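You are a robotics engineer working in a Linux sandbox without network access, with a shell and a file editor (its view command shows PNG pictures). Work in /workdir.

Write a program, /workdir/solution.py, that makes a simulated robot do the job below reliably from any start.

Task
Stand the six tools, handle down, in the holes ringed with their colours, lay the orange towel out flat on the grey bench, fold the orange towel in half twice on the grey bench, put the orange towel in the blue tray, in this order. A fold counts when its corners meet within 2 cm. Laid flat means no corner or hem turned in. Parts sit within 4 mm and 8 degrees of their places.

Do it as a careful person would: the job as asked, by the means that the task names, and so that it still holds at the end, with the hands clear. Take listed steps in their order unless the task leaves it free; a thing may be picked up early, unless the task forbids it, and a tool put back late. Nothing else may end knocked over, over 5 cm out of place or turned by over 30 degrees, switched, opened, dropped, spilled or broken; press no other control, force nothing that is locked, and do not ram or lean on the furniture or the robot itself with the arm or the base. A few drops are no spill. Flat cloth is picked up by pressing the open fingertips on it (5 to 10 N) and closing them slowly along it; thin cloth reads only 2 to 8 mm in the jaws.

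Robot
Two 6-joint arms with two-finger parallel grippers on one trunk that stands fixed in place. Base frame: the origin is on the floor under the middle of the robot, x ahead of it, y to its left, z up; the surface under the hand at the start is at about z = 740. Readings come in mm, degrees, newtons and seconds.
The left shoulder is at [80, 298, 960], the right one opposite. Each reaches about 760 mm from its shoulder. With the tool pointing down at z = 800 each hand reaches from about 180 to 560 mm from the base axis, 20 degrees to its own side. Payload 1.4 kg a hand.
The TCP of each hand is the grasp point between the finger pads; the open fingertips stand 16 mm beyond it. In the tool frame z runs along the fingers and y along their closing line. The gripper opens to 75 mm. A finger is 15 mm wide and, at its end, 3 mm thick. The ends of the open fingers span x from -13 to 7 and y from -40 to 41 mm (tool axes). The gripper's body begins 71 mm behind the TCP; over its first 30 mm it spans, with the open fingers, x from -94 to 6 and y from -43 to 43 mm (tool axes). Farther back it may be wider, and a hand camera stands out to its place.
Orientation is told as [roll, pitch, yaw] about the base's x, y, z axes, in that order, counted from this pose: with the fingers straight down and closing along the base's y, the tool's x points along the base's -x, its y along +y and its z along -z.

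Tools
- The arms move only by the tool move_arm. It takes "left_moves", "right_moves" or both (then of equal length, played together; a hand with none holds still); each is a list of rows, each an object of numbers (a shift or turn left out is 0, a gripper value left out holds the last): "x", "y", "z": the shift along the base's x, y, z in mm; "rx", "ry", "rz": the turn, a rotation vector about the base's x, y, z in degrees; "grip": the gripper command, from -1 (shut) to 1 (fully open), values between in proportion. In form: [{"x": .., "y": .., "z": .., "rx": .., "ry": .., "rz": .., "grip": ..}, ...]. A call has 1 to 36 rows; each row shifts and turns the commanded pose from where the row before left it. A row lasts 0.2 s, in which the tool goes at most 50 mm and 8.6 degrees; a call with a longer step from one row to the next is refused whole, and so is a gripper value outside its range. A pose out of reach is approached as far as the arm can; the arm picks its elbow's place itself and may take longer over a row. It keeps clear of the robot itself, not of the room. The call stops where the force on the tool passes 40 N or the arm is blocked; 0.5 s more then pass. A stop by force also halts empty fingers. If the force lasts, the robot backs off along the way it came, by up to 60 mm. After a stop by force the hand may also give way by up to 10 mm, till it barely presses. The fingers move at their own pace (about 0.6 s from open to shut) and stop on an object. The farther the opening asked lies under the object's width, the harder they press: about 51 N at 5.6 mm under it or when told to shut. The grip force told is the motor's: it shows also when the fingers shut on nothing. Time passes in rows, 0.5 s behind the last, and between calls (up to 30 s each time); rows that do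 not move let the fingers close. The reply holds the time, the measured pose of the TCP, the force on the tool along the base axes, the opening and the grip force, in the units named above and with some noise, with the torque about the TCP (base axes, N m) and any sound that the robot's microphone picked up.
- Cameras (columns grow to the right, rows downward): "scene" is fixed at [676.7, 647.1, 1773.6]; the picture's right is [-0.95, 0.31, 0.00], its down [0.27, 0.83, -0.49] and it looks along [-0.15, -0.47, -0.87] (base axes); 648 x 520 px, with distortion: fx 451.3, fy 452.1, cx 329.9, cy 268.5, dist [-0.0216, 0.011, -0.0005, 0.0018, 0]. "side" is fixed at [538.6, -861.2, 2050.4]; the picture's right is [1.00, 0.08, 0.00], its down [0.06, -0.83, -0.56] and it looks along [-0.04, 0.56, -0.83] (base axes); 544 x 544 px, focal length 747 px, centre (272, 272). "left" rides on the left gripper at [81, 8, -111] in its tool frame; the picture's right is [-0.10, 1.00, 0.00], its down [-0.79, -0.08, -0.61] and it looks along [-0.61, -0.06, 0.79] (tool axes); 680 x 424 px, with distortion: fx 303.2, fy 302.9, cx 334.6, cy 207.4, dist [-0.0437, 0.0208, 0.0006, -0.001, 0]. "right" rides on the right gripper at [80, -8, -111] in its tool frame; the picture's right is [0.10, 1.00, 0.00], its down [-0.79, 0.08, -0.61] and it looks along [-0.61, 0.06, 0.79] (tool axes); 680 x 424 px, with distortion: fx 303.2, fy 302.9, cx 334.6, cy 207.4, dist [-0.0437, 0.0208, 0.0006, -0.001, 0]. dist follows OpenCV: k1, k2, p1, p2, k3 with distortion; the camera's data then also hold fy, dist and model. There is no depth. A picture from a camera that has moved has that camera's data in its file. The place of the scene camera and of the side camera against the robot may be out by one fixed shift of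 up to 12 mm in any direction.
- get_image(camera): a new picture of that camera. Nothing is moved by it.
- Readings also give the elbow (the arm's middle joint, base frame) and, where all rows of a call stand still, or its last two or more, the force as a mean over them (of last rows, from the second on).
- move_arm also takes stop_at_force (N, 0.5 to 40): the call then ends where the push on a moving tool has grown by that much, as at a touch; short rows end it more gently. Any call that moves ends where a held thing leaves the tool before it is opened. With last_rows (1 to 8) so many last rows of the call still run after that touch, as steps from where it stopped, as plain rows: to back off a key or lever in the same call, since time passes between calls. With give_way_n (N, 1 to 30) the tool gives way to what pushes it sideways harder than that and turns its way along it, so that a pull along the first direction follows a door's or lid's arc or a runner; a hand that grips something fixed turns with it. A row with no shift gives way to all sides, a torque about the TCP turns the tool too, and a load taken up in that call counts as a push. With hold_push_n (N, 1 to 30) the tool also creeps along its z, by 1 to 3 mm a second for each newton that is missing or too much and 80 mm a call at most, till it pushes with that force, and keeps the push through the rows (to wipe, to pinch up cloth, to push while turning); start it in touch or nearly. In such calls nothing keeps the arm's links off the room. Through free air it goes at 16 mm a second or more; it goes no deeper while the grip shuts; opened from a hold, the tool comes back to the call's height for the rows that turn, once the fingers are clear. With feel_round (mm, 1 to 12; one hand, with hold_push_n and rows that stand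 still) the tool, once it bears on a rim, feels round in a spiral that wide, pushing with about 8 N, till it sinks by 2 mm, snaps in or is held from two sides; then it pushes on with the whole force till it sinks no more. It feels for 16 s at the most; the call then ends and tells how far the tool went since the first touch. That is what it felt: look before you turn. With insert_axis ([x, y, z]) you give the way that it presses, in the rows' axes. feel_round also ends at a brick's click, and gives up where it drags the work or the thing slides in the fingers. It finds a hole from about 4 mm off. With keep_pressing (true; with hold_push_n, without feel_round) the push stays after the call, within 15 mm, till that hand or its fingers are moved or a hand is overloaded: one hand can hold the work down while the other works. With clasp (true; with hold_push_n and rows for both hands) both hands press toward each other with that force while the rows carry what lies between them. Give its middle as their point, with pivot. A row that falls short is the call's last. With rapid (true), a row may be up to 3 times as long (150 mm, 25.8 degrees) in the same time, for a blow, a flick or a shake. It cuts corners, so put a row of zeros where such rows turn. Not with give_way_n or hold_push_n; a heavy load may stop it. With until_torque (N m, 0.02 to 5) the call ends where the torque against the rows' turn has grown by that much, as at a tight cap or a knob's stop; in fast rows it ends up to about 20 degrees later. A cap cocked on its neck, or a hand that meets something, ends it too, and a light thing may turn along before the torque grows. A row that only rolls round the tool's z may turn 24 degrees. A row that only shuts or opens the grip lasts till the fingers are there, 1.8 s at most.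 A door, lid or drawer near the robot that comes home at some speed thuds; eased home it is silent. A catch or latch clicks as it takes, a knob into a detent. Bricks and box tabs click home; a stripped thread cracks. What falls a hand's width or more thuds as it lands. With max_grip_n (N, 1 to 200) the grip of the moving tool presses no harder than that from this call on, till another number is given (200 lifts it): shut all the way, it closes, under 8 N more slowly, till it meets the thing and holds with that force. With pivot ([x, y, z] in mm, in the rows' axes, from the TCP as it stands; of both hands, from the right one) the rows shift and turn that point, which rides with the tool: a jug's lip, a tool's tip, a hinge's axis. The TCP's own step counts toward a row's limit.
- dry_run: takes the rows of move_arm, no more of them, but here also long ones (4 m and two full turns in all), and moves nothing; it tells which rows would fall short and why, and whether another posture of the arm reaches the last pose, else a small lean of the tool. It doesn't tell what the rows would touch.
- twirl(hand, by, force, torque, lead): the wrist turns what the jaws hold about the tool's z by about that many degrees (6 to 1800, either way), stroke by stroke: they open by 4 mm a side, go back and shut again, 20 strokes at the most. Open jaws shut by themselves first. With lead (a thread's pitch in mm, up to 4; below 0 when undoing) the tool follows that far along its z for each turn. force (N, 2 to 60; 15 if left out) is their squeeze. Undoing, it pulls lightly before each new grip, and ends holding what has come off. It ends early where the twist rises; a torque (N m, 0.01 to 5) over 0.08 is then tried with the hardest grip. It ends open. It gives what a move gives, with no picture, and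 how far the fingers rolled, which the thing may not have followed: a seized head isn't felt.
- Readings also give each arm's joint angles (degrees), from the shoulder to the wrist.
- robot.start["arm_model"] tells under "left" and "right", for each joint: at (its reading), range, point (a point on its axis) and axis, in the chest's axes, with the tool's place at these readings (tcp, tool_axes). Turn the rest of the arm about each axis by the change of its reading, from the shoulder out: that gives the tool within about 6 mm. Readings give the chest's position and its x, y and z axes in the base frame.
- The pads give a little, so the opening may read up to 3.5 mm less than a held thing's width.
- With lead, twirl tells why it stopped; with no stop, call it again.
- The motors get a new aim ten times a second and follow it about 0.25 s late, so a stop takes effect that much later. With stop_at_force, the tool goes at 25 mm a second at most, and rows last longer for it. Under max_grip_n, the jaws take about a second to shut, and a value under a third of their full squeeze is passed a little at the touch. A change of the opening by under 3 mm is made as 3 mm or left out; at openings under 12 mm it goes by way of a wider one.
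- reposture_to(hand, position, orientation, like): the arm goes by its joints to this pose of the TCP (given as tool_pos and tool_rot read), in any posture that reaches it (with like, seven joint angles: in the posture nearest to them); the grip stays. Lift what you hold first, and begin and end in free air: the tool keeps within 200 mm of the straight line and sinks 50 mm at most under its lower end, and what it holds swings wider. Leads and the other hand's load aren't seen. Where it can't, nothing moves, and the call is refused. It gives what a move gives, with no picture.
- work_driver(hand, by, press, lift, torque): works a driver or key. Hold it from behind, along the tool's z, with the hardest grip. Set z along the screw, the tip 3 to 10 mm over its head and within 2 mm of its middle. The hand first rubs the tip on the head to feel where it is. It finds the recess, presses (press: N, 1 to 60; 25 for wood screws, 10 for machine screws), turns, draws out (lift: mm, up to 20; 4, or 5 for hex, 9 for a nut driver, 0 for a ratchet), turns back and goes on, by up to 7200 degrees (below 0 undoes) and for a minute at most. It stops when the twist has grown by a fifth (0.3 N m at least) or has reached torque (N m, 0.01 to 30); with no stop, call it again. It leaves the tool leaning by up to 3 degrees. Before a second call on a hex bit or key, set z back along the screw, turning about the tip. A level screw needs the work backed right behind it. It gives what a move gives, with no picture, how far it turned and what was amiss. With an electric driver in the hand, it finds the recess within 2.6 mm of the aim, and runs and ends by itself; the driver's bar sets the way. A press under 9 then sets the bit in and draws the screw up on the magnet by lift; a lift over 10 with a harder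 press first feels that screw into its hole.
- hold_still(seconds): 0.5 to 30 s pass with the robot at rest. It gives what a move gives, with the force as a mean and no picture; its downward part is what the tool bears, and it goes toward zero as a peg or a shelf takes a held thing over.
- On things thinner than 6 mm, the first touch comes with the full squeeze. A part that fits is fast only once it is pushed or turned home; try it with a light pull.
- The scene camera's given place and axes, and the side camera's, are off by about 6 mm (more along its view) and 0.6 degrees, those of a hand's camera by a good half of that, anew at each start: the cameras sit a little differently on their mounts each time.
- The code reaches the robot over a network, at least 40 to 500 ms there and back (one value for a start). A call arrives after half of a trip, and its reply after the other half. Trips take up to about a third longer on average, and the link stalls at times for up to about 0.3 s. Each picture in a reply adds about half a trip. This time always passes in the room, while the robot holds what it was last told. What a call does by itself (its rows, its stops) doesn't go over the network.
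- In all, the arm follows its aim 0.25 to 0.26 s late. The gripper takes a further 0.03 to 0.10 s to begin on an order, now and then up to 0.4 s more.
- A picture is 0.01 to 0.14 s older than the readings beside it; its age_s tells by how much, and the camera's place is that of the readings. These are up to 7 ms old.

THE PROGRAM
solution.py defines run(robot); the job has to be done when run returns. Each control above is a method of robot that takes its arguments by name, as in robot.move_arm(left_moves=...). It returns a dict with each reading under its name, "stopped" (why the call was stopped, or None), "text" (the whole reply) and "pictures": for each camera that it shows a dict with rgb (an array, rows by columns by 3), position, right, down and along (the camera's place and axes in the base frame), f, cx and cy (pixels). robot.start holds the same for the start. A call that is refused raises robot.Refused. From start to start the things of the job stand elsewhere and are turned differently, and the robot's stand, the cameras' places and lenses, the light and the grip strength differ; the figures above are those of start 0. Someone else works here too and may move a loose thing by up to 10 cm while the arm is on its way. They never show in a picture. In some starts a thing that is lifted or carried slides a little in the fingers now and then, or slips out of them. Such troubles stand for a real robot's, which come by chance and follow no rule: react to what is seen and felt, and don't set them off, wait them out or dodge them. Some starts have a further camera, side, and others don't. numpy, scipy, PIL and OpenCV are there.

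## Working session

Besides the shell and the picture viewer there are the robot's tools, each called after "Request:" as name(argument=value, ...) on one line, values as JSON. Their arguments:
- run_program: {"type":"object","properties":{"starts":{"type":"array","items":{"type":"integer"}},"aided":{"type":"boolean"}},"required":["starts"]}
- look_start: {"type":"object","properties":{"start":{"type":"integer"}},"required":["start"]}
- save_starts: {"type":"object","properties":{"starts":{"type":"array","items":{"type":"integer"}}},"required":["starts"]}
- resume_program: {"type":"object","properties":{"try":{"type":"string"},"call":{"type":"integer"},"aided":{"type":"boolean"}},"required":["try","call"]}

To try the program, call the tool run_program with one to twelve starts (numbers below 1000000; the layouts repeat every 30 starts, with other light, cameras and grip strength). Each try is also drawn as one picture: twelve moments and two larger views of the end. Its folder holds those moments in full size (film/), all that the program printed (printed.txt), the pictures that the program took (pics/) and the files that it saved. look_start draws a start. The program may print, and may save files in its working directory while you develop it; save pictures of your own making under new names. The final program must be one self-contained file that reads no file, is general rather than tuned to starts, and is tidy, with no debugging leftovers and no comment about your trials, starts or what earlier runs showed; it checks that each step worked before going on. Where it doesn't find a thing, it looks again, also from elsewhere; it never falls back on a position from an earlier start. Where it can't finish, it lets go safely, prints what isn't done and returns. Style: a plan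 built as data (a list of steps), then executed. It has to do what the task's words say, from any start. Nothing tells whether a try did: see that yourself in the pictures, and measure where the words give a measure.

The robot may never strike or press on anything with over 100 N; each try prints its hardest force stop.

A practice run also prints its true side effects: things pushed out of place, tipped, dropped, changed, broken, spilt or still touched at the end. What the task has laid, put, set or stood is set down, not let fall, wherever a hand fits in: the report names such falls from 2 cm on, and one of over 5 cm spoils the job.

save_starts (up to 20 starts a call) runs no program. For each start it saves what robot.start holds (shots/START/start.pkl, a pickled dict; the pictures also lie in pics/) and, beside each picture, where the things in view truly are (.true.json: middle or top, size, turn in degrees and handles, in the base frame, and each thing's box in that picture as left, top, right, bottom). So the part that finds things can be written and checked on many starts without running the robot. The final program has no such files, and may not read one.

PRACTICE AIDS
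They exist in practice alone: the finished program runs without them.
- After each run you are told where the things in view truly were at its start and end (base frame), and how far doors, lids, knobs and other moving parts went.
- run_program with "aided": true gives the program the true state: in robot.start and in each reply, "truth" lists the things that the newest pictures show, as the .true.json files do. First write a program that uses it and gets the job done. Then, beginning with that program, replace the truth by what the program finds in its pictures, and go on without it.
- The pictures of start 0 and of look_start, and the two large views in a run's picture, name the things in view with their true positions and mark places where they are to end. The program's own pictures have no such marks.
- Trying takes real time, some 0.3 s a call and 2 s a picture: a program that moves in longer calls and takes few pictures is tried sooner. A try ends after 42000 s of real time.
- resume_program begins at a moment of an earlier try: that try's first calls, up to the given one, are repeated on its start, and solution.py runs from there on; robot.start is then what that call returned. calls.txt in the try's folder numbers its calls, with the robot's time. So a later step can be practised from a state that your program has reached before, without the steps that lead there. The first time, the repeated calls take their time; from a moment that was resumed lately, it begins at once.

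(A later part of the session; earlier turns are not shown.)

```bash
cd /workdir; mkdir -p dev; python3 -c "
import json,glob,pickle,numpy as np,cv2
ims=[]
for i in range(20):
    s=pickle.load(open(f'shots/{i}/start.pkl','rb'))
    T={}
    for f in glob.glob(f'shots/{i}/pics/*.true.json'):
        for o in json.load(open(f))['things']:
            T.setdefault(o['name']+('_top' if 'top' in o else ''),o)
    print(i,list(s['pictures'].keys())[3:], 'board',T['tool board']['centre'][:2],T['tool board']['yaw']+90,'tray',T['blue tray_top']['top'][:2],T['blue tray_top']['yaw']+90,'bench',T.get('grey bench_top',{}).get('top'),'towel',T['orange towel']['own_corners'],T['orange towel']['lies_open'], [k for k in T if k not in ('tool stand','tool board','orange towel','blue tray','blue tray_top','grey bench_top','red mop brush','blue ball stylus','yellow sponge stick','green rubber shaper','purple liner brush','black hole punch')])
    ims.append(cv2.resize(s['pictures']['scene']['rgb'][...,::-1],(486,390),interpolation=cv2.INTER_AREA))
cv2.imwrite('dev/m1.png',np.vstack([np.hstack(ims[r*4:r*4+4]) for r in range(3)]))
cv2.imwrite('dev/m2.png',np.vstack([np.hstack(ims[r*4:r*4+4]) for r in range(3,5)]))
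"
```

```text
0 ['side'] board [486.0, 256.0] 6.0 tray [510.0, -268.0] 3.0 bench [530.0, 15.0, 740.0] towel [[436.0, 70.0, 743.0], [503.0, -39.0, 745.0], [629.0, -75.0, 748.0], [480.0, 72.0, 772.0]] 0.28 []
1 ['side'] board [491.0, 231.0] -9.0 tray [501.0, -352.0] 1.0 bench [530.0, -35.0, 740.0] towel [[435.0, 19.0, 743.0], [503.0, -89.0, 745.0], [628.0, -125.0, 747.0], [494.0, 34.0, 764.0]] 0.3 []
2 ['side'] board [396.0, 255.0] -3.0 tray [507.0, -406.0] -2.0 bench [530.0, -85.0, 740.0] towel [[435.0, -31.0, 743.0], [503.0, -139.0, 745.0], [628.0, -175.0, 747.0], [494.0, -16.0, 764.0]] 0.3 []
3 ['side'] board [392.0, 251.0] -8.0 tray [564.0, -375.0] -2.0 bench [480.0, -85.0, 740.0] towel [[385.0, -31.0, 743.0], [453.0, -139.0, 745.0], [578.0, -175.0, 747.0], [444.0, -16.0, 764.0]] 0.3 []
4 ['side'] board [480.0, 339.0] 3.0 tray [431.0, -328.0] 4.0 bench [530.0, 15.0, 740.0] towel [[435.0, 69.0, 743.0], [503.0, -39.0, 745.0], [628.0, -75.0, 747.0], [494.0, 84.0, 764.0]] 0.3 []
5 ['side'] board [365.0, 245.0] -3.0 tray [373.0, -318.0] -5.0 bench [480.0, 15.0, 740.0] towel [[386.0, 70.0, 743.0], [453.0, -39.0, 745.0], [579.0, -75.0, 747.0], [462.0, 134.0, 806.0]] 0.28 []
6 ['side'] board [466.0, 312.0] -6.0 tray [511.0, -317.0] -1.0 bench [480.0, 15.0, 740.0] towel [[385.0, 69.0, 743.0], [453.0, -39.0, 745.0], [578.0, -75.0, 747.0], [444.0, 84.0, 764.0]] 0.3 []
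7 ['side'] board [446.0, 272.0] 8.0 tray [352.0, -332.0] -9.0 bench [480.0, -35.0, 740.0] towel [[385.0, 19.0, 743.0], [453.0, -89.0, 745.0], [578.0, -125.0, 747.0], [444.0, 34.0, 764.0]] 0.3 []
8 ['side'] board [435.0, 248.0] -20.0 tray [479.0, -308.0] -4.0 bench [530.0, -35.0, 740.0] towel [[435.0, 20.0, 743.0], [503.0, -89.0, 745.0], [628.0, -124.0, 747.0], [490.0, 29.0, 764.0]] 0.29 []
9 ['side'] board [502.0, 260.0] 20.0 tray [441.0, -336.0] 11.0 bench [530.0, -35.0, 740.0] towel [[435.0, 19.0, 743.0], [503.0, -89.0, 745.0], [628.0, -125.0, 747.0], [494.0, 34.0, 764.0]] 0.3 []
10 ['side'] board [423.0, 340.0] 3.0 tray [413.0, -296.0] 17.0 bench [480.0, 15.0, 740.0] towel [[385.0, 69.0, 743.0], [453.0, -39.0, 745.0], [578.0, -75.0, 747.0], [444.0, 84.0, 764.0]] 0.3 []
11 ['side'] board [454.0, 262.0] -7.0 tray [579.0, -314.0] 5.0 bench None towel [[436.0, 70.0, 743.0], [503.0, -39.0, 745.0], [629.0, -74.0, 747.0], [479.0, 71.0, 773.0]] 0.28 []
12 ['side'] board [395.0, 256.0] 1.0 tray [420.0, -250.0] 5.0 bench [480.0, 15.0, 740.0] towel [[386.0, 70.0, 743.0], [453.0, -39.0, 745.0], [578.0, -74.0, 747.0], [430.0, 72.0, 772.0]] 0.28 []
13 ['side'] board [428.0, 307.0] -13.0 tray [449.0, -284.0] -5.0 bench [480.0, 15.0, 740.0] towel [[385.0, 69.0, 743.0], [453.0, -39.0, 745.0], [578.0, -75.0, 747.0], [444.0, 84.0, 764.0]] 0.3 []
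14 ['side'] board [405.0, 276.0] 1.0 tray [301.0, -385.0] -10.0 bench [430.0, -85.0, 740.0] towel [[335.0, -31.0, 743.0], [403.0, -139.0, 745.0], [528.0, -175.0, 747.0], [394.0, -16.0, 764.0]] 0.3 []
15 ['side'] board [402.0, 300.0] 3.0 tray [591.0, -343.0] 3.0 bench [530.0, -35.0, 740.0] towel [[435.0, 19.0, 743.0], [503.0, -89.0, 745.0], [628.0, -125.0, 747.0], [494.0, 34.0, 764.0]] 0.3 []
16 ['side'] board [499.0, 267.0] -2.0 tray [421.0, -303.0] 2.0 bench [580.0, 15.0, 740.0] towel [[485.0, 70.0, 743.0], [553.0, -39.0, 745.0], [678.0, -74.0, 747.0], [540.0, 80.0, 763.0]] 0.29 []
17 ['side'] board [361.0, 252.0] -2.0 tray [383.0, -399.0] -12.0 bench [480.0, -85.0, 740.0] towel [[385.0, -31.0, 743.0], [453.0, -139.0, 745.0], [578.0, -175.0, 747.0], [444.0, -16.0, 764.0]] 0.3 []
18 ['side'] board [437.0, 238.0] -7.0 tray [564.0, -353.0] 8.0 bench [530.0, -35.0, 740.0] towel [[435.0, 19.0, 743.0], [503.0, -89.0, 745.0], [628.0, -125.0, 747.0], [494.0, 34.0, 764.0]] 0.3 []
19 ['side'] board [514.0, 240.0] 7.0 tray [410.0, -327.0] 15.0 bench [530.0, -35.0, 740.0] towel [[435.0, 19.0, 743.0], [503.0, -89.0, 745.0], [628.0, -125.0, 747.0], [494.0, 34.0, 764.0]] 0.3 []
```

View /workdir/dev/m1.png

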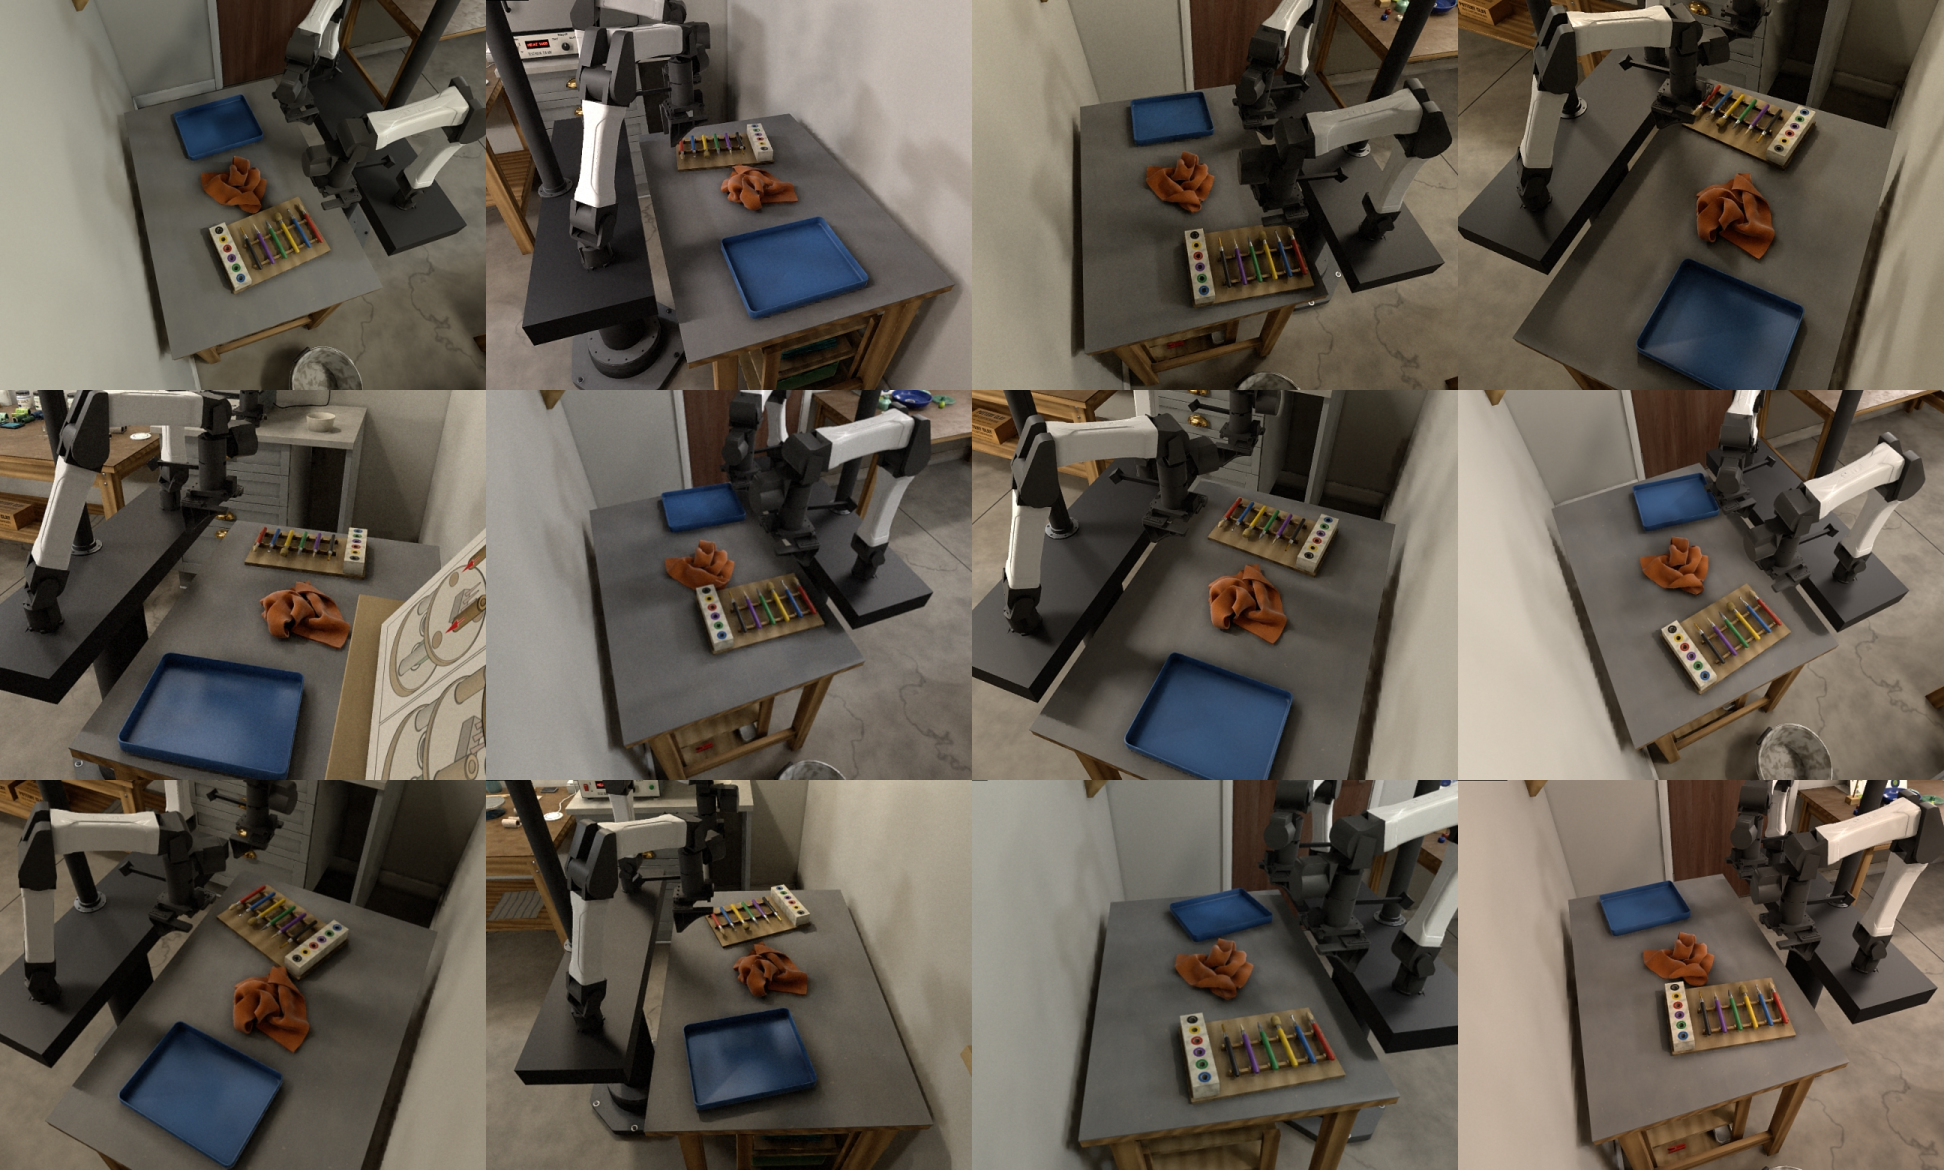

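```bash
cd /workdir; python3 -c "
import json,glob,pickle,numpy as np,cv2
ims=[]
for i in (0,8,9,4):
    s=pickle.load(open(f'shots/{i}/start.pkl','rb'))
    ims.append(s['pictures']['left']['rgb'][...,::-1])
a=np.vstack([np.hstack(ims[:2]),np.hstack(ims[2:])])
cv2.imwrite('dev/m1.png',cv2.resize(a,None,fx=1.4,fy=1.4,interpolation=cv2.INTER_CUBIC))
s=pickle.load(open(f'shots/6/start.pkl','rb'))
a=s['pictures']['side']['rgb'][...,::-1]
cv2.imwrite('dev/m2.png',cv2.resize(a,None,fx=2.5,fy=2.5,interpolation=cv2.INTER_CUBIC))
"
```

```text
(no output)
```

View /workdir/dev/m1.png

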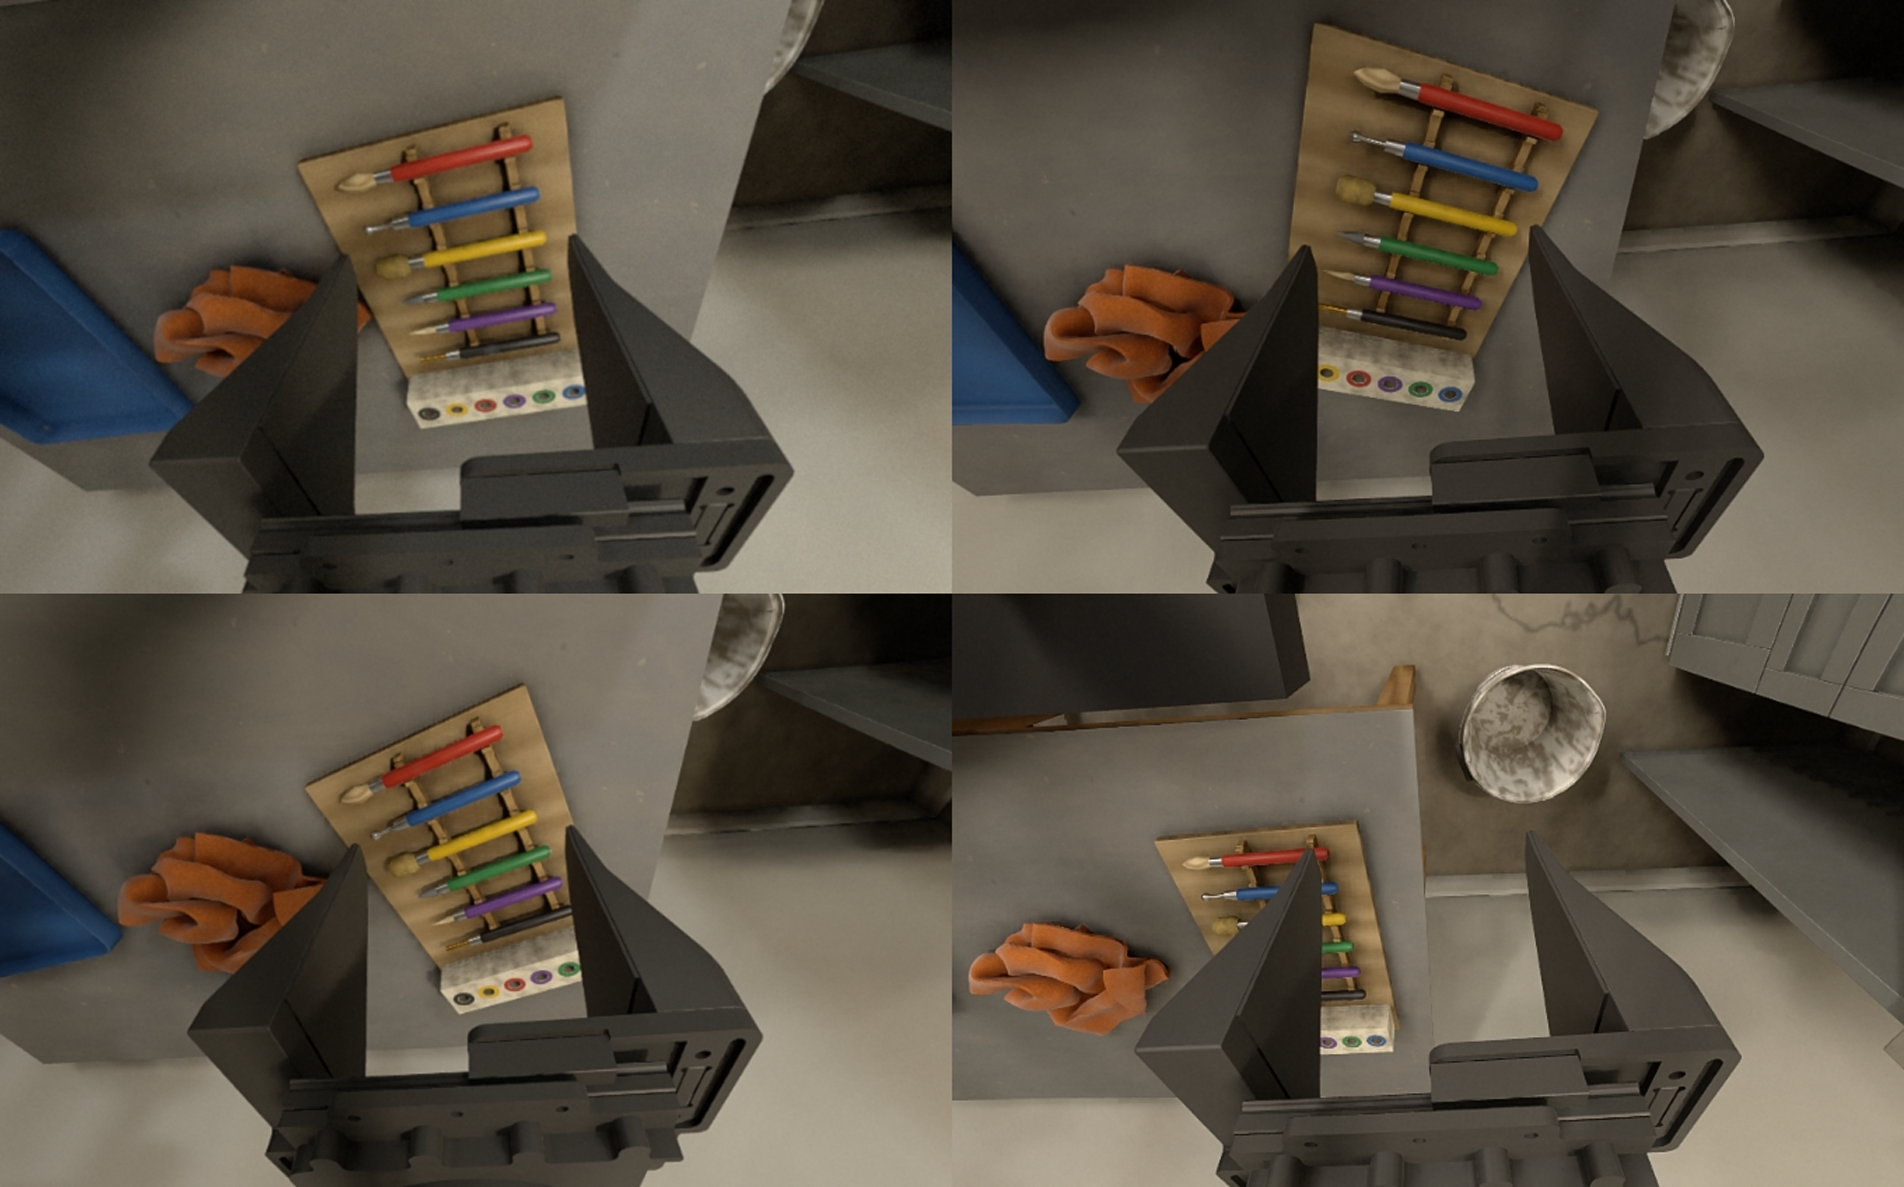

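```bash
cd /workdir; pip list 2>/dev/null; which gcc g++ cc; cat > solution.py <<'EOF'
import time, pickle, os
import numpy as np
from scipy.spatial.transform import Rotation as Rot

R0 = np.diag([-1.0, 1.0, -1.0])

def pose(r, h):
    return np.array(r[h + '_tool_pos']), Rot.from_euler('xyz', r[h + '_tool_rot'], degrees=True).as_matrix() @ R0

def rows(p0, Ra, p1, Rb, step=40, turn=8):
    d = np.array(p1) - p0
    w = Rot.from_matrix(Rb @ Ra.T).as_rotvec(degrees=True)
    n = int(max(1, np.ceil(np.linalg.norm(d) / step), np.ceil(np.linalg.norm(w) / turn)))
    return [dict(zip(('x', 'y', 'z', 'rx', 'ry', 'rz'), map(float, np.r_[d, w] / n))) for _ in range(n)]

def E(*a):
    return Rot.from_euler('xyz', a, degrees=True).as_matrix() @ R0

def run(robot):
    print(os.getcwd(), os.listdir('.'))
    r = robot.start
    print(r.keys())
    print(r.get('truth'))
    cmd = {h: pose(r, h) for h in ('left', 'right')}
    log = []
    def go(h, p, R):
        t = time.time()
        r = robot.move_arm(**{h + '_moves': rows(*cmd[h], p, R)})
        cmd[h] = (np.array(p, float), R)
        print('go', h, p, 'wall', round(time.time() - t, 2), 't', r['t'], r[h + '_tool_pos'], r[h + '_tool_rot'], r[h + '_ft_force'], r[h + '_joint angles'], r['stopped'], list(r.get('pictures', {})), 'truth' in r)
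        return r
    def pic(c):
        t = time.time()
        r = robot.get_image(camera=c)
        print('pic', c, 'wall', round(time.time() - t, 2), list(r.keys()), r['text'])
        log.append(r)
        return r
    r = go('left', [400, 256, 900], E(0, 0, 0))
    print(r['text'])
    pic('left')
    r = go('left', [400, 256, 900], E(0, 0, 0))
    r = go('left', [400, 256, 900], E(0, 0, 0))
    r = go('left', [520, 256, 880], E(0, -10, 0))
    pic('left')
    r = go('left', [480, 256, 900], E(0, 20, 0))
    pic('left')
    r = go('right', [400, -50, 930], E(0, 20, 0))
    pic('right')
    r = go('right', [450, -50, 860], E(0, 0, 0))
    pic('right')
    pic('scene')
    t = time.time()
    r = robot.hold_still(seconds=5)
    print('hold', time.time() - t, r['text'])
    t = time.time()
    r = robot.dry_run(left_moves=[{'x': 400}])
    print('dry', time.time() - t, r)
    pickle.dump(log, open('log.pkl', 'wb'))
EOF
```

```text
which: no gcc in (/usr/local/sbin:/usr/local/bin:/usr/sbin:/usr/bin:/sbin:/bin)
which: no g++ in (/usr/local/sbin:/usr/local/bin:/usr/sbin:/usr/bin:/sbin:/bin)
which: no cc in (/usr/local/sbin:/usr/local/bin:/usr/sbin:/usr/bin:/sbin:/bin)
```

Request:
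run_program(starts=[0], aided=true)

```text
start 0: the program ran to its end; ended at 19 s after 15 calls; force stops 0; side effects: none; picture: runs/002_start0/film.png
truly, at the start (base frame, mm): tool stand middle [621.0, 271.0, 772.0], turned -84.0 degrees; red mop brush middle [337.0, 241.0, 770.0], turned 6.0 degrees; blue ball stylus middle [379.0, 248.0, 770.0], turned 6.0 degrees; yellow sponge stick middle [422.0, 252.0, 770.0], turned 6.0 degrees; green rubber shaper middle [465.0, 260.0, 770.0], turned 6.0 degrees; purple liner brush middle [508.0, 261.0, 770.0], turned 6.0 degrees; black hole punch middle [550.0, 266.0, 770.0], turned 6.0 degrees; orange towel middle [507.0, 21.0, 763.0], its own corners [[436.0, 70.0, 743.0], [503.0, -39.0, 745.0], [629.0, -75.0, 748.0], [480.0, 72.0, 772.0]], 28% lying open; grey bench top [530.0, 15.0, 740.0], turned -90.0 degrees; blue tray top [510.0, -268.0, 744.0], turned -87.0 degrees; tool board middle [486.0, 256.0, 754.0], turned -84.0 degrees; blue tray middle [510.0, -268.0, 755.0], turned -87.0 degrees
truly, at the end (base frame, mm): tool stand middle [621.0, 271.0, 772.0], turned -84.0 degrees; red mop brush middle [337.0, 241.0, 770.0], turned 6.0 degrees; blue ball stylus middle [379.0, 248.0, 770.0], turned 6.0 degrees; yellow sponge stick middle [422.0, 252.0, 770.0], turned 6.0 degrees; green rubber shaper middle [465.0, 260.0, 770.0], turned 6.0 degrees; purple liner brush middle [508.0, 261.0, 770.0], turned 6.0 degrees; black hole punch middle [550.0, 266.0, 770.0], turned 6.0 degrees; orange towel middle [507.0, 21.0, 763.0], its own corners [[436.0, 70.0, 743.0], [503.0, -39.0, 745.0], [629.0, -75.0, 748.0], [480.0, 72.0, 772.0]], 28% lying open; grey bench top [530.0, 15.0, 740.0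], turned -90.0 degrees; blue tray top [510.0, -268.0, 744.0], turned -87.0 degrees; tool board middle [486.0, 256.0, 754.0], turned -84.0 degrees; blue tray middle [510.0, -268.0, 755.0], turned -87.0 degrees
ht_wrist_torque: [0.03, 0.1, -0.01]
right_gripper_width: 75.1
right_gripper_force: 0.0
right_joint angles: [37.7, 34.1, 0.0, 82.5, 56.5, 94.8, 37.5]
right_elbow: [192.9, -197.0, 1178.0]
chest position: [0.0, 0.0, 960.0]
chest axes: [[1.0, 0.0, 0.0], [0.0, 1.0, 0.0], [0.0, 0.0, 1.0]]
dry 1.027801513671875 {'stopped': None, 'text': 'left hand would fall short: row 1 (row 1: joint 4 at its end (1 is at the shoulder); short by 398.0 mm and 0.0 degrees; no clear posture reaches the last pose from here)', 'left hand would fall short': 'row 1 (row 1: joint 4 at its end (1 is at the shoulder); short by 398.0 mm and 0.0 degrees; no clear posture reaches the last pose from here)', 'truth': [{'name': 'tool stand', 'centre': [621.0, 271.0, 772.0], 'size': [208.0, 54.0, 40.0], 'yaw': -84.0, 'tilt': 0, 'foot_top_z': [752.0, 792.0]}, {'name': 'red mop brush', 'centre': [337.0, 241.0, 770.0], 'size': [16.0, 16.0, 156.0], 'yaw': 6.0, 'tilt': 90, 'foot_top_z': [761.0, 780.0]}, {'name': 'blue ball stylus', 'centre': [379.0, 248.0, 770.0], 'size': [13.0, 13.0, 152.0], 'yaw': 6.0, 'tilt': 90, 'foot_top_z': [762.0, 778.0]}, {'name': 'yellow sponge stick', 'centre': [422.0, 252.0, 770.0], 'size': [22.0, 22.0, 154.0], 'yaw': 6.0, 'tilt': 90, 'foot_top_z': [757.0, 784.0]}, {'name': 'green rubber shaper', 'centre': [465.0, 260.0, 770.0], 'size': [13.0, 13.0, 147.0], 'yaw': 6.0, 'tilt': 90, 'foot_top_z': [762.0, 778.0]}, {'name': 'purple liner brush', 'centre': [508.0, 261.0, 770.0], 'size': [13.0, 13.0, 154.0], 'yaw': 6.0, 'tilt': 90, 'foot_top_z': [762.0, 778.0]}, {'name': 'black hole punch',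 'centre': [550.0, 266.0, 770.0], 'size': [13.0, 13.0, 155.0], 'yaw': 6.0, 'tilt': 90, 'foot_top_z': [762.0, 778.0]}, {'name': 'orange towel', 'centre': [507.0, 21.0, 763.0], 'corners': [[497.0, 146.0, 757.0], [415.0, 34.0, 758.0], [472.0, -79.0, 755.0], [633.0, -57.0, 745.0]], 'top_z': 806.0, 'own_corners': [[436.0, 70.0, 743.0], [503.0, -39.0, 745.0], [629.0, -75.0, 748.0], [480.0, 72.0, 772.0]], 'lies_open': 0.28}, {'name': 'grey bench', 'top': [530.0, 15.0, 740.0], 'size': [970.0, 650.0], 'yaw': -90.0}, {'name': 'blue tray', 'top': [510.0, -268.0, 744.0], 'size': [228.0, 288.0], 'yaw': -87.0}, {'name': 'tool board', 'centre': [486.0, 256.0, 754.0], 'size': [220.0, 340.0, 28.0], 'yaw': -84.0, 'tilt': 0, 'foot_top_z': [740.0, 768.0]}, {'name': 'blue tray', 'centre': [510.0, -268.0, 755.0], 'size': [240.0, 300.0, 30.0], 'yaw': -87.0, 'tilt': 0, 'foot_top_z': [740.0, 770.0]}], 'pictures': {}}
```

```bash
cd /workdir; ls -R runs/002_start0 | head -60; cat runs/002_start0/calls.txt; cut -c1-400 runs/002_start0/printed.txt | head -80
```

```text
runs/002_start0:
calls.txt
film
film.png
log.pkl
pics
printed.txt
solution.py

runs/002_start0/film:
00_0s.png
01_0s.png
02_6s.png
03_6s.png
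04_11s.png
05_11s.png
06_12s.png
07_12s.png
08_18s.png
09_18s.png
10_19s.png
11_19s.png

runs/002_start0/pics:
000_left.json
000_left.png
000_right.json
000_right.png
000_scene.json
000_scene.png
000_side.json
000_side.png
002_left.json
002_left.png
007_left.json
007_left.png
009_left.json
009_left.png
011_right.json
011_right.png
014_right.json
014_right.png
015_scene.json
015_scene.png
1 1.5 s move_arm
2 1.8 s get_image
3 3.1 s move_arm
4 4.1 s move_arm
5 5.8 s move_arm
6 6.2 s get_image
7 7.6 s move_arm
8 7.9 s get_image
9 9.3 s move_arm
10 9.7 s get_image
11 11.3 s move_arm
12 11.6 s get_image
13 12.1 s get_image
14 18.1 s hold_still
15 18.4 s dry_run
/workdir/runs/002_start0 ['.link', 'solution.py', 'printed.txt', 'pics']
dict_keys(['stopped', 'text', 't', 'left_tool_pos', 'left_tool_rot', 'left_ft_force', 'left_wrist_torque', 'left_gripper_width', 'left_gripper_force', 'left_joint angles', 'left_elbow', 'right_tool_pos', 'right_tool_rot', 'right_ft_force', 'right_wrist_torque', 'right_gripper_width', 'right_gripper_force', 'right_joint angles', 'right_elbow', 'chest position', 'chest axes', 'truth', 'pictures', 'a
[{'name': 'tool stand', 'centre': [621.0, 271.0, 772.0], 'size': [208.0, 54.0, 40.0], 'yaw': -84.0, 'tilt': 0, 'foot_top_z': [752.0, 792.0]}, {'name': 'red mop brush', 'centre': [337.0, 241.0, 770.0], 'size': [16.0, 16.0, 156.0], 'yaw': 6.0, 'tilt': 90, 'foot_top_z': [761.0, 780.0]}, {'name': 'blue ball stylus', 'centre': [379.0, 248.0, 770.0], 'size': [13.0, 13.0, 152.0], 'yaw': 6.0, 'tilt': 90, 
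go left [400, 256, 900] wall 1.47 t 1.5 [388.2, 258.6, 902.9] [-0.1, 1.3, -0.5] [-3.9, 0.0, -0.5] [6.3, 25.6, 0.0, 91.0, 64.7, 89.8, 5.8] None [] True
t: 1.5
left_tool_pos: [388.2, 258.6, 902.9]
left_tool_rot: [-0.1, 1.3, -0.5]
left_ft_force: [-3.9, 0.0, -0.5]
left_wrist_torque: [0.0, 0.06, -0.01]
left_gripper_width: 75.1
left_gripper_force: 0.0
left_joint angles: [6.3, 25.6, 0.0, 91.0, 64.7, 89.8, 5.8]
left_elbow: [192.9, 285.1, 1198.0]
right_tool_pos: [268.1, -29.2, 981.6]
right_tool_rot: [1.4, 0.3, 1.3]
right_ft_force: [-0.5, 0.9, 0.2]
right_wrist_torque: [0.03, 0.0, 0.0]
right_gripper_width: 75.1
right_gripper_force: 0.2
right_joint angles: [46.6, 21.2, 0.0, 79.0, 79.0, 88.8, 45.4]
right_elbow: [139.0, -215.8, 1206.1]
left joints allow a turn about the tool's z of: [130.0, -110.0]
chest position: [0.0, 0.0, 960.0]
chest axes: [[1.0, 0.0, 0.0], [0.0, 1.0, 0.0], [0.0, 0.0, 1.0]]
pic left wall 1.23 ['stopped', 'text', 'taken', 'truth', 'pictures'] taken
go left [400, 256, 900] wall 1.08 t 3.1 [389.3, 258.6, 903.3] [-0.1, 1.1, -0.5] [-3.7, 1.2, -0.9] [6.3, 25.6, 0.0, 90.8, 64.6, 89.8, 5.8] None [] True
go left [400, 256, 900] wall 0.95 t 4.1 [389.4, 258.6, 903.4] [-0.1, 1.1, -0.5] [-3.7, 1.0, -1.1] [6.3, 25.6, 0.0, 90.8, 64.6, 89.8, 5.8] None [] True
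go left [520, 256, 880] wall 1.8 t 5.8 [512.7, 250.8, 887.7] [-1.1, -9.5, 0.2] [-5.6, 0.6, -0.9] [5.6, 45.1, 0.0, 61.9, 63.4, 89.8, 5.8] None [] True
pic left wall 1.66 ['stopped', 'text', 'taken', 'truth', 'pictures'] taken
go left [480, 256, 900] wall 1.47 t 7.6 [513.3, 251.8, 895.1] [-0.4, -1.1, 0.3] [-5.0, 0.4, -1.5] [5.4, 58.7, 0.0, 36.1, 84.0, 89.8, 5.7] None [] True
pic left wall 1.28 ['stopped', 'text', 'taken', 'truth', 'pictures'] taken
go right [400, -50, 930] wall 1.43 t 9.3 [334.2, -40.6, 955.3] [0.3, 6.7, -0.7] [-4.0, -2.8, -2.1] [37.4, 37.2, 0.0, 62.3, 85.6, 85.6, 37.9] None [] True
pic right wall 1.23 ['stopped', 'text', 'taken', 'truth', 'pictures'] taken
go right [450, -50, 860] wall 1.59 t 11.3 [366.7, -44.3, 877.5] [-0.4, -6.0, -0.1] [3.7, 2.6, -0.8] [37.6, 34.3, 0.0, 82.4, 58.7, 94.0, 37.6] None [] True
pic right wall 1.71 ['stopped', 'text', 'taken', 'truth', 'pictures'] taken
pic scene wall 1.63 ['stopped', 'text', 'taken', 'truth', 'pictures'] taken
hold 6.995618581771851 t: 18.1
left_tool_pos: [506.8, 252.9, 896.6]
left_tool_rot: [-0.2, 0.6, 0.3]
left_ft_force: [-7.0, 0.6, -0.5]
left_mean force: [-6.84, 0.37, -1.3]
left_wrist_torque: [-0.02, -0.06, 0.0]
left_gripper_width: 75.1
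left_gripper_force: 0.0
left_joint angles: [5.4, 59.1, 0.0, 35.3, 86.2, 89.7, 5.7]
left_elbow: [304.9, 277.1, 1095.0]
right_tool_pos: [375.0, -40.3, 877.5]
right_tool_rot: [0.4, -8.3, -0.2]
right_ft_force: [3.2, 2.3, -1.3]
right_mean force: [3.55, 2.66, -0.09]
right_wrist_torque: [0.03, 0.1, -0.01]
right_gripper_width: 75.1
right_gripper_force: 0.0
right_joint angles: [37.7, 34.1, 0.0, 82.5, 56.5, 94.8, 37.5]
right_elbow: [192.9, -197.0, 1178.0]
chest position: [0.0, 0.0, 960.0]
chest axes: [[1.0, 0.0, 0.0], [0.0, 1.0, 0.0], [0.0, 0.0, 1.0]]
dry 1.027801513671875 {'stopped': None, 'text': 'left hand would fall short: row 1 (row 1: joint 4 at its end (1 is at the shoulder); short by 398.0 mm and 0.0 degrees; no clear posture reaches the last pose from here)', 'left hand would fall short': 'row 1 (row 1: joint 4 at its end (1 is at the shoulder); short by 398.0 mm and 0.0 degrees; no clear posture reaches the last pose from here)', 'tru
```

```bash
cd /workdir; cat > dev/mont.py <<'EOF'
import sys, cv2, numpy as np
def mont(files, out='dev/m.png', cols=2, scale=1.0, label=True):
    ims = []
    for f in files:
        im = cv2.imread(f) if isinstance(f, str) else f
        im = cv2.resize(im, None, fx=scale, fy=scale, interpolation=cv2.INTER_CUBIC if scale > 1 else cv2.INTER_AREA)
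        if label and isinstance(f, str):
            cv2.putText(im, f.split('/')[-1][:-4], (4, 16), 0, 0.5, (0, 255, 255), 1)
        ims.append(im)
    H = max(i.shape[0] for i in ims); W = max(i.shape[1] for i in ims)
    rows = (len(ims) + cols - 1) // cols
    o = np.zeros((rows * H, cols * W, 3), np.uint8)
    for k, i in enumerate(ims):
        o[k // cols * H:k // cols * H + i.shape[0], k % cols * W:k % cols * W + i.shape[1]] = i
    cv2.imwrite(out, o)
if __name__ == '__main__':
    mont(sys.argv[3:], cols=int(sys.argv[1]), scale=float(sys.argv[2]))
EOF
P=runs/002_start0/pics; python3 dev/mont.py 2 1.2 $P/002_left.png $P/007_left.png $P/011_right.png $P/014_right.png
```

```text
(no output)
```

View /workdir/dev/m.png

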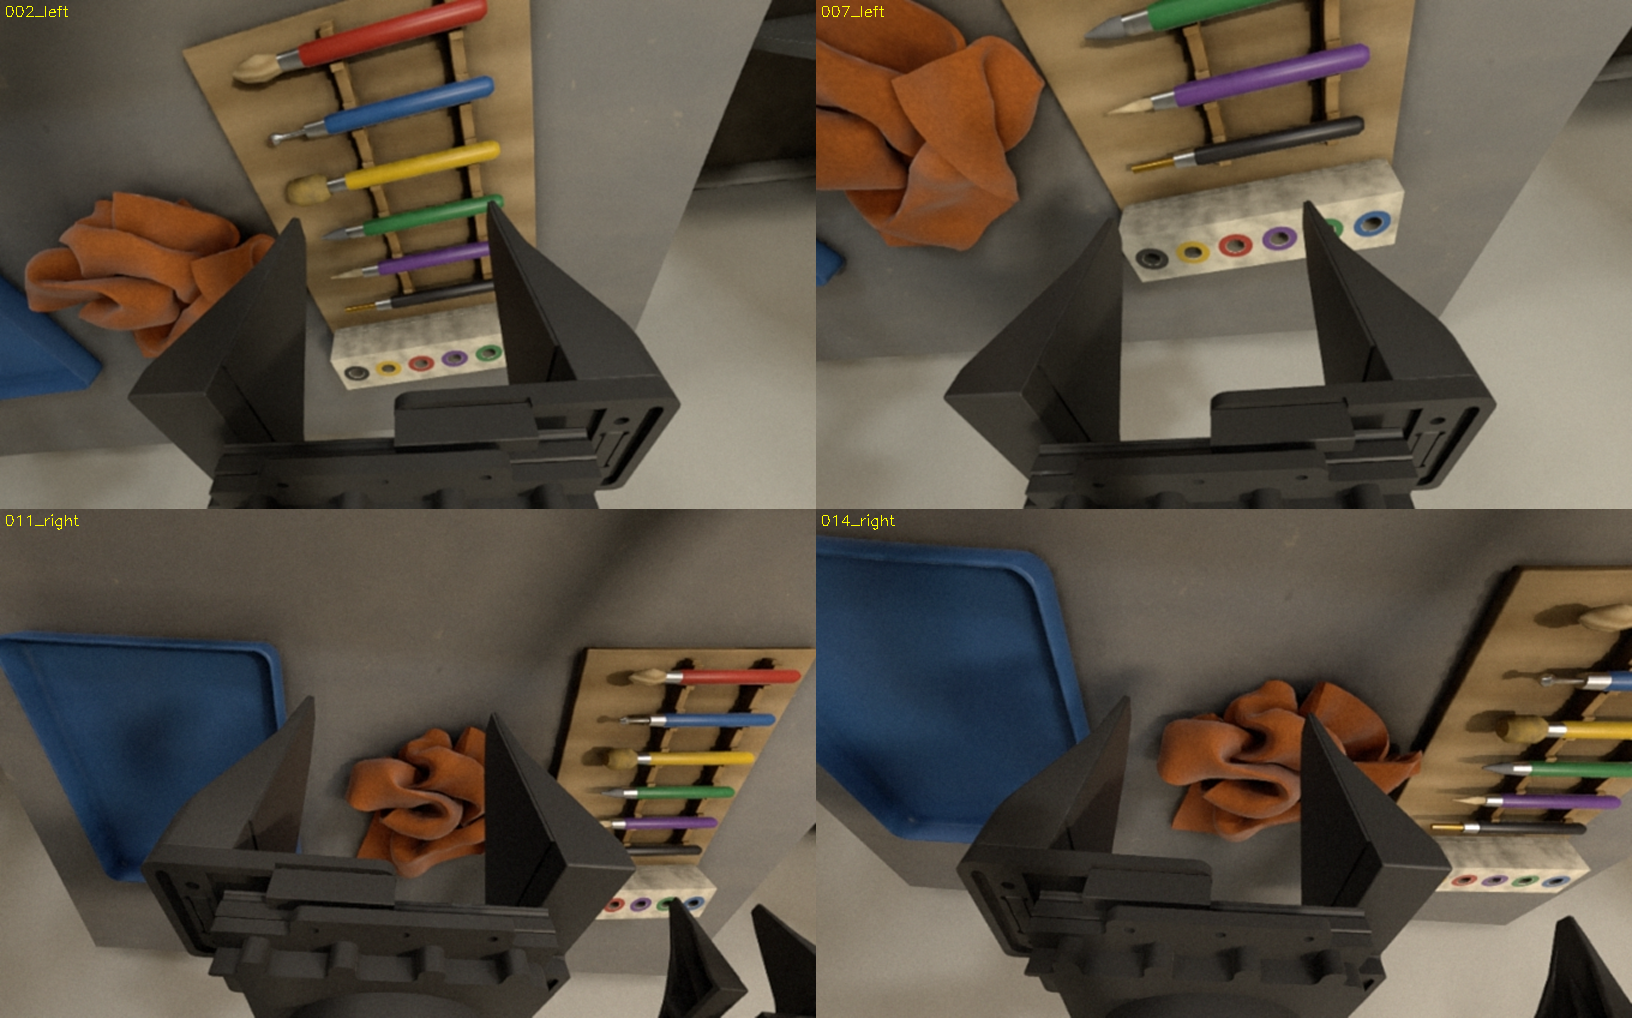

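```bash
cd /workdir; python3 - <<'EOF'
import pickle,numpy as np
from scipy.spatial.transform import Rotation as Rot
np.set_printoptions(precision=2,suppress=True)
for st in (0,4,9):
  s=pickle.load(open(f'shots/{st}/start.pkl','rb'))
  for h in ('left','right'):
    m=s['arm_model'][h]
    P=np.array(m['point']);A=np.array(m['axis']);q=m['at'];T=np.array(m['tool_axes']);tcp=np.array(m['tcp'])
    # intersection of axes 6,7
    t=np.linalg.lstsq(np.c_[A[5],-A[6]],P[6]-P[5],rcond=None)[0]
    W=P[5]+t[0]*A[5]
    f=P[4]-P[3]
    print(h,q,'W-tcp in tool',T@(W-tcp),T.T@(W-tcp),'L3',np.linalg.norm(W-P[4]),'L2',np.linalg.norm(f),'off',np.degrees(np.arctan2(np.hypot(*f[:2]),f[2]))-q[1]-q[3],'L1',np.linalg.norm(P[3]-P[1]), 'sh',np.hypot(*(P[1]-P[0])[:2]), s[h+'_tool_pos'],tcp)
    p=s['pictures'][h]
    R=Rot.from_euler('xyz',s[h+'_tool_rot'],degrees=True).as_matrix()@np.diag([-1,1,-1.])
    print('   cam',R.T@(p['position']-s[h+'_tool_pos']),(R.T@p['right']).round(4).tolist(),(R.T@p['down']).round(4).tolist(),(R.T@p['along']).round(4).tolist(),p['f'],p['cx'],p['cy'],p['dist'].tolist())
EOF
```

```text
left [6.12, 0.0, 0.0, 104.46, 74.56, 89.71, 5.58] W-tcp in tool [ -43.94   -0.02 -166.32] [ -38.46   -0.05 -167.68] L3 73.98176489165914 L2 252.2575271424026 off -13.755872795428402 L1 264.0 sh 20.021238722916227 [290.8, 269.9, 979.7] [290.7 270.1  19.9]
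   cam [  80.25    9.41 -111.34] [-0.0976, 0.9952, 0.0005] [-0.787, -0.0768, -0.6123] [-0.6093, -0.0601, 0.7907] 303.2 334.6 207.4 [-0.0437, 0.0208, 0.0006, -0.001, 0.0]
right [46.57, 21.23, 0.0, 78.97, 79.04, 88.78, 45.36] W-tcp in tool [ -43.95   -0.04 -166.3 ] [ -45.99   -0.09 -165.74] L3 74.02468897932332 L2 252.16700815134402 off -13.746797315727974 L1 264.05510788469894 sh 19.948433522459855 [268.2, -29.4, 981.5] [268.2 -29.4  21.7]
   cam [  79.32   -7.31 -112.2 ] [0.0987, 0.9952, 0.0006] [-0.7876, 0.0785, -0.6112] [-0.6081, 0.0598, 0.7915] 303.2 334.6 207.4 [-0.0437, 0.0208, 0.0006, -0.001, 0.0]
left [-52.99, 2.99, 0.0, 92.07, 84.05, 89.86, -52.3] W-tcp in tool [ -43.98   -0.01 -166.31] [ -40.19    0.01 -167.27] L3 74.01807865307825 L2 252.19050338979858 off -13.7722867349991 L1 263.95994014243905 sh 20.06015952080142 [189.0, 528.3, 1021.1] [189.  528.3  61. ]
   cam [  81.37    7.78 -111.13] [-0.0979, 0.9952, 0.0004] [-0.7868, -0.077, -0.6124] [-0.6094, -0.0602, 0.7906] 303.2 334.6 207.4 [-0.0437, 0.0208, 0.0006, -0.001, 0.0]
right [49.2, 26.52, 0.0, 71.22, 81.42, 88.9, 47.91] W-tcp in tool [ -43.96   -0.   -166.36] [ -45.5    -0.02 -165.95] L3 73.98433552271592 L2 252.24486119641765 off -13.770430395525935 L1 263.9914581951469 sh 20.000999975001243 [269.8, -1.8, 982.4] [269.9  -2.   22.6]
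   cam [  81.24   -7.64 -112.  ] [0.0971, 0.9953, 0.0016] [-0.786, 0.0776, -0.6133] [-0.6107, 0.0583, 0.7898] 303.2 334.6 207.4 [-0.0437, 0.0208, 0.0006, -0.001, 0.0]
left [8.75, 3.45, 0.0, 96.21, 79.54, 89.19, 8.25] W-tcp in tool [ -44.02   -0.01 -166.26] [ -40.12   -0.04 -167.25] L3 74.06088910925936 L2 252.16821766432028 off -13.776086373801192 L1 263.97821879844554 sh 20.04120754844877 [303.0, 254.0, 1000.7] [303.1 253.8  40.8]
   cam [  78.94    7.56 -111.01] [-0.0981, 0.9951, 0.0005] [-0.7876, -0.0775, -0.6114] [-0.6083, -0.0604, 0.7914] 303.2 334.6 207.4 [-0.0437, 0.0208, 0.0006, -0.001, 0.0]
right [45.34, 18.71, 0.0, 82.3, 78.26, 90.39, 44.15] W-tcp in tool [ -43.95    0.02 -166.3 ] [ -39.32    0.07 -167.46] L3 74.01081321144427 L2 252.23691244542303 off -13.759578149091183 L1 264.08002574977155 sh 19.940912717325645 [269.6, -45.9, 981.4] [269.7 -45.9  21.3]
   cam [  79.55   -8.51 -111.75] [0.0964, 0.9953, -0.0006] [-0.7873, 0.0759, -0.6118] [-0.609, 0.0595, 0.791] 303.2 334.6 207.4 [-0.0437, 0.0208, 0.0006, -0.001, 0.0]
```

```bash
cd /workdir; cat > dev/kin0.py <<'EOF'
import time, pickle, os
import numpy as np
from scipy.spatial.transform import Rotation as Rot

R0 = np.diag([-1.0, 1.0, -1.0])
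SIDE = {'left': 1, 'right': -1}
OFF = np.array([43.97, 0, 166.3])
def rx(a): return Rot.from_euler('x', a, degrees=True).as_matrix()
def ry(a): return Rot.from_euler('y', a, degrees=True).as_matrix()
def rz(a): return Rot.from_euler('z', a, degrees=True).as_matrix()
def fk(h, q):
    a = np.radians([q[1], q[1] + q[2] - 13.76, q[1] + q[2] + q[3]])
    L = np.array([264, 252.2, 74.0])
    W = np.array([60, 300 * SIDE[h], 960]) + rz(q[0]) @ [20 + L @ np.sin(a), 0, L @ np.cos(a)]
    R = rz(q[0]) @ ry(q[1] + q[2] + q[3]) @ rx(q[4]) @ rz(q[5])
    return W + R @ OFF, R
def ik(h, p, R):
    W = np.asarray(p) - R @ OFF - [60, 300 * SIDE[h], 960]
    phi = np.degrees(np.arctan2(W[1], W[0]))
    psi, b, c = Rot.from_matrix(rz(-phi) @ R).as_euler('YXZ', degrees=True)
    psi %= 360
    r = np.hypot(W[0], W[1]) - 20 - 74 * np.sin(np.radians(psi)); z = W[2] - 74 * np.cos(np.radians(psi))
    d = np.hypot(r, z)
    ce = (d * d - 264 ** 2 - 252.2 ** 2) / (2 * 264 * 252.2)
    e = np.arccos(np.clip(ce, -1, 1))
    a1 = np.degrees(np.arctan2(r, z) - np.arctan2(252.2 * np.sin(e), 264 + 252.2 * np.cos(e)))
    j4 = np.degrees(e) + 13.76
    return np.array([phi, a1, j4, psi - a1 - j4, b, c])
def margin(q):
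    return min(q[1] + 88, 118 - q[1], q[2] - 14, 175 - q[2], 88 - abs(q[3]), 88 - abs(q[4]), 118 - abs(q[5]))
def joints(r, h):
    j = r[h + '_joint angles']; s = -SIDE[h]
    return np.array([s * j[0], j[1], j[3], j[4], s * (j[5] - 90), s * j[6]])
def pose(r, h):
    return np.array(r[h + '_tool_pos']), Rot.from_euler('xyz', r[h + '_tool_rot'], degrees=True).as_matrix() @ R0
def rows(p0, Ra, p1, Rb, step=40, turn=8):
    d = np.array(p1) - p0
    w = Rot.from_matrix(Rb @ Ra.T).as_rotvec(degrees=True)
    n = int(max(1, np.ceil(np.linalg.norm(d) / step), np.ceil(np.linalg.norm(w) / turn)))
    return [dict(zip(('x', 'y', 'z', 'rx', 'ry', 'rz'), map(float, np.r_[d, w] / n))) for _ in range(n)]
def E(*a):
    return Rot.from_euler('xyz', a, degrees=True).as_matrix() @ R0
EOF
cat dev/kin0.py - > solution.py <<'EOF'

def run(robot):
    np.set_printoptions(precision=1, suppress=True, linewidth=200)
    r = robot.start
    cmd = {h: pose(r, h) for h in ('left', 'right')}
    log = []
    def note(tag, h, r):
        p, R = pose(r, h)
        q = joints(r, h)
        print(tag, r['t'], 'dp', p - cmd[h][0], 'dq', ik(h, p, R) - ik(h, *cmd[h]), 'fk', fk(h, q)[0] - p, 'F', np.array(r[h + '_ft_force']), r['stopped'] or '')
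        log.append((tag, h, cmd[h], r))
    def go(h, p, R, tag='go', extra=0):
        r = robot.move_arm(**{h + '_moves': rows(*cmd[h], p, R) + [{}] * extra})
        cmd[h] = (np.array(p, float), R)
        note(tag, h, r)
        return r
    h = 'left'
    go(h, [400, 256, 900], E(0, -20, 0))
    note('hold', h, robot.hold_still(seconds=2))
    for d, n in (([2, 0, 0], 6), ([-3, 0, 0], 12), ([0, 3, 0], 6), ([0, -3, 0], 10), ([0, 0, 3], 6), ([0, 0, -3], 10)):
        for k in range(n):
            go(h, cmd[h][0] + d, cmd[h][1], 'step%s' % d)
    q = ik(h, *cmd[h])
    for j in range(6):
        for d in (5, -10, 5):
            q[j] += d
            go(h, *fk(h, q), 'joint%d %d' % (j, d))
            note('hold', h, robot.hold_still(seconds=1))
    rng = np.random.default_rng(0)
    for k in range(14):
        while True:
            p = rng.uniform([330, 150, 880], [620, 400, 1000]); R = E(rng.uniform(-20, 20), rng.uniform(-50, 0), rng.uniform(-30, 30))
            if margin(ik(h, p, R)) > 10: break
        go(h, p, R, 'rand')
        note('hold', h, robot.hold_still(seconds=1))
    pickle.dump(log, open('log.pkl', 'wb'))
EOF
```

```text
(no output)
```

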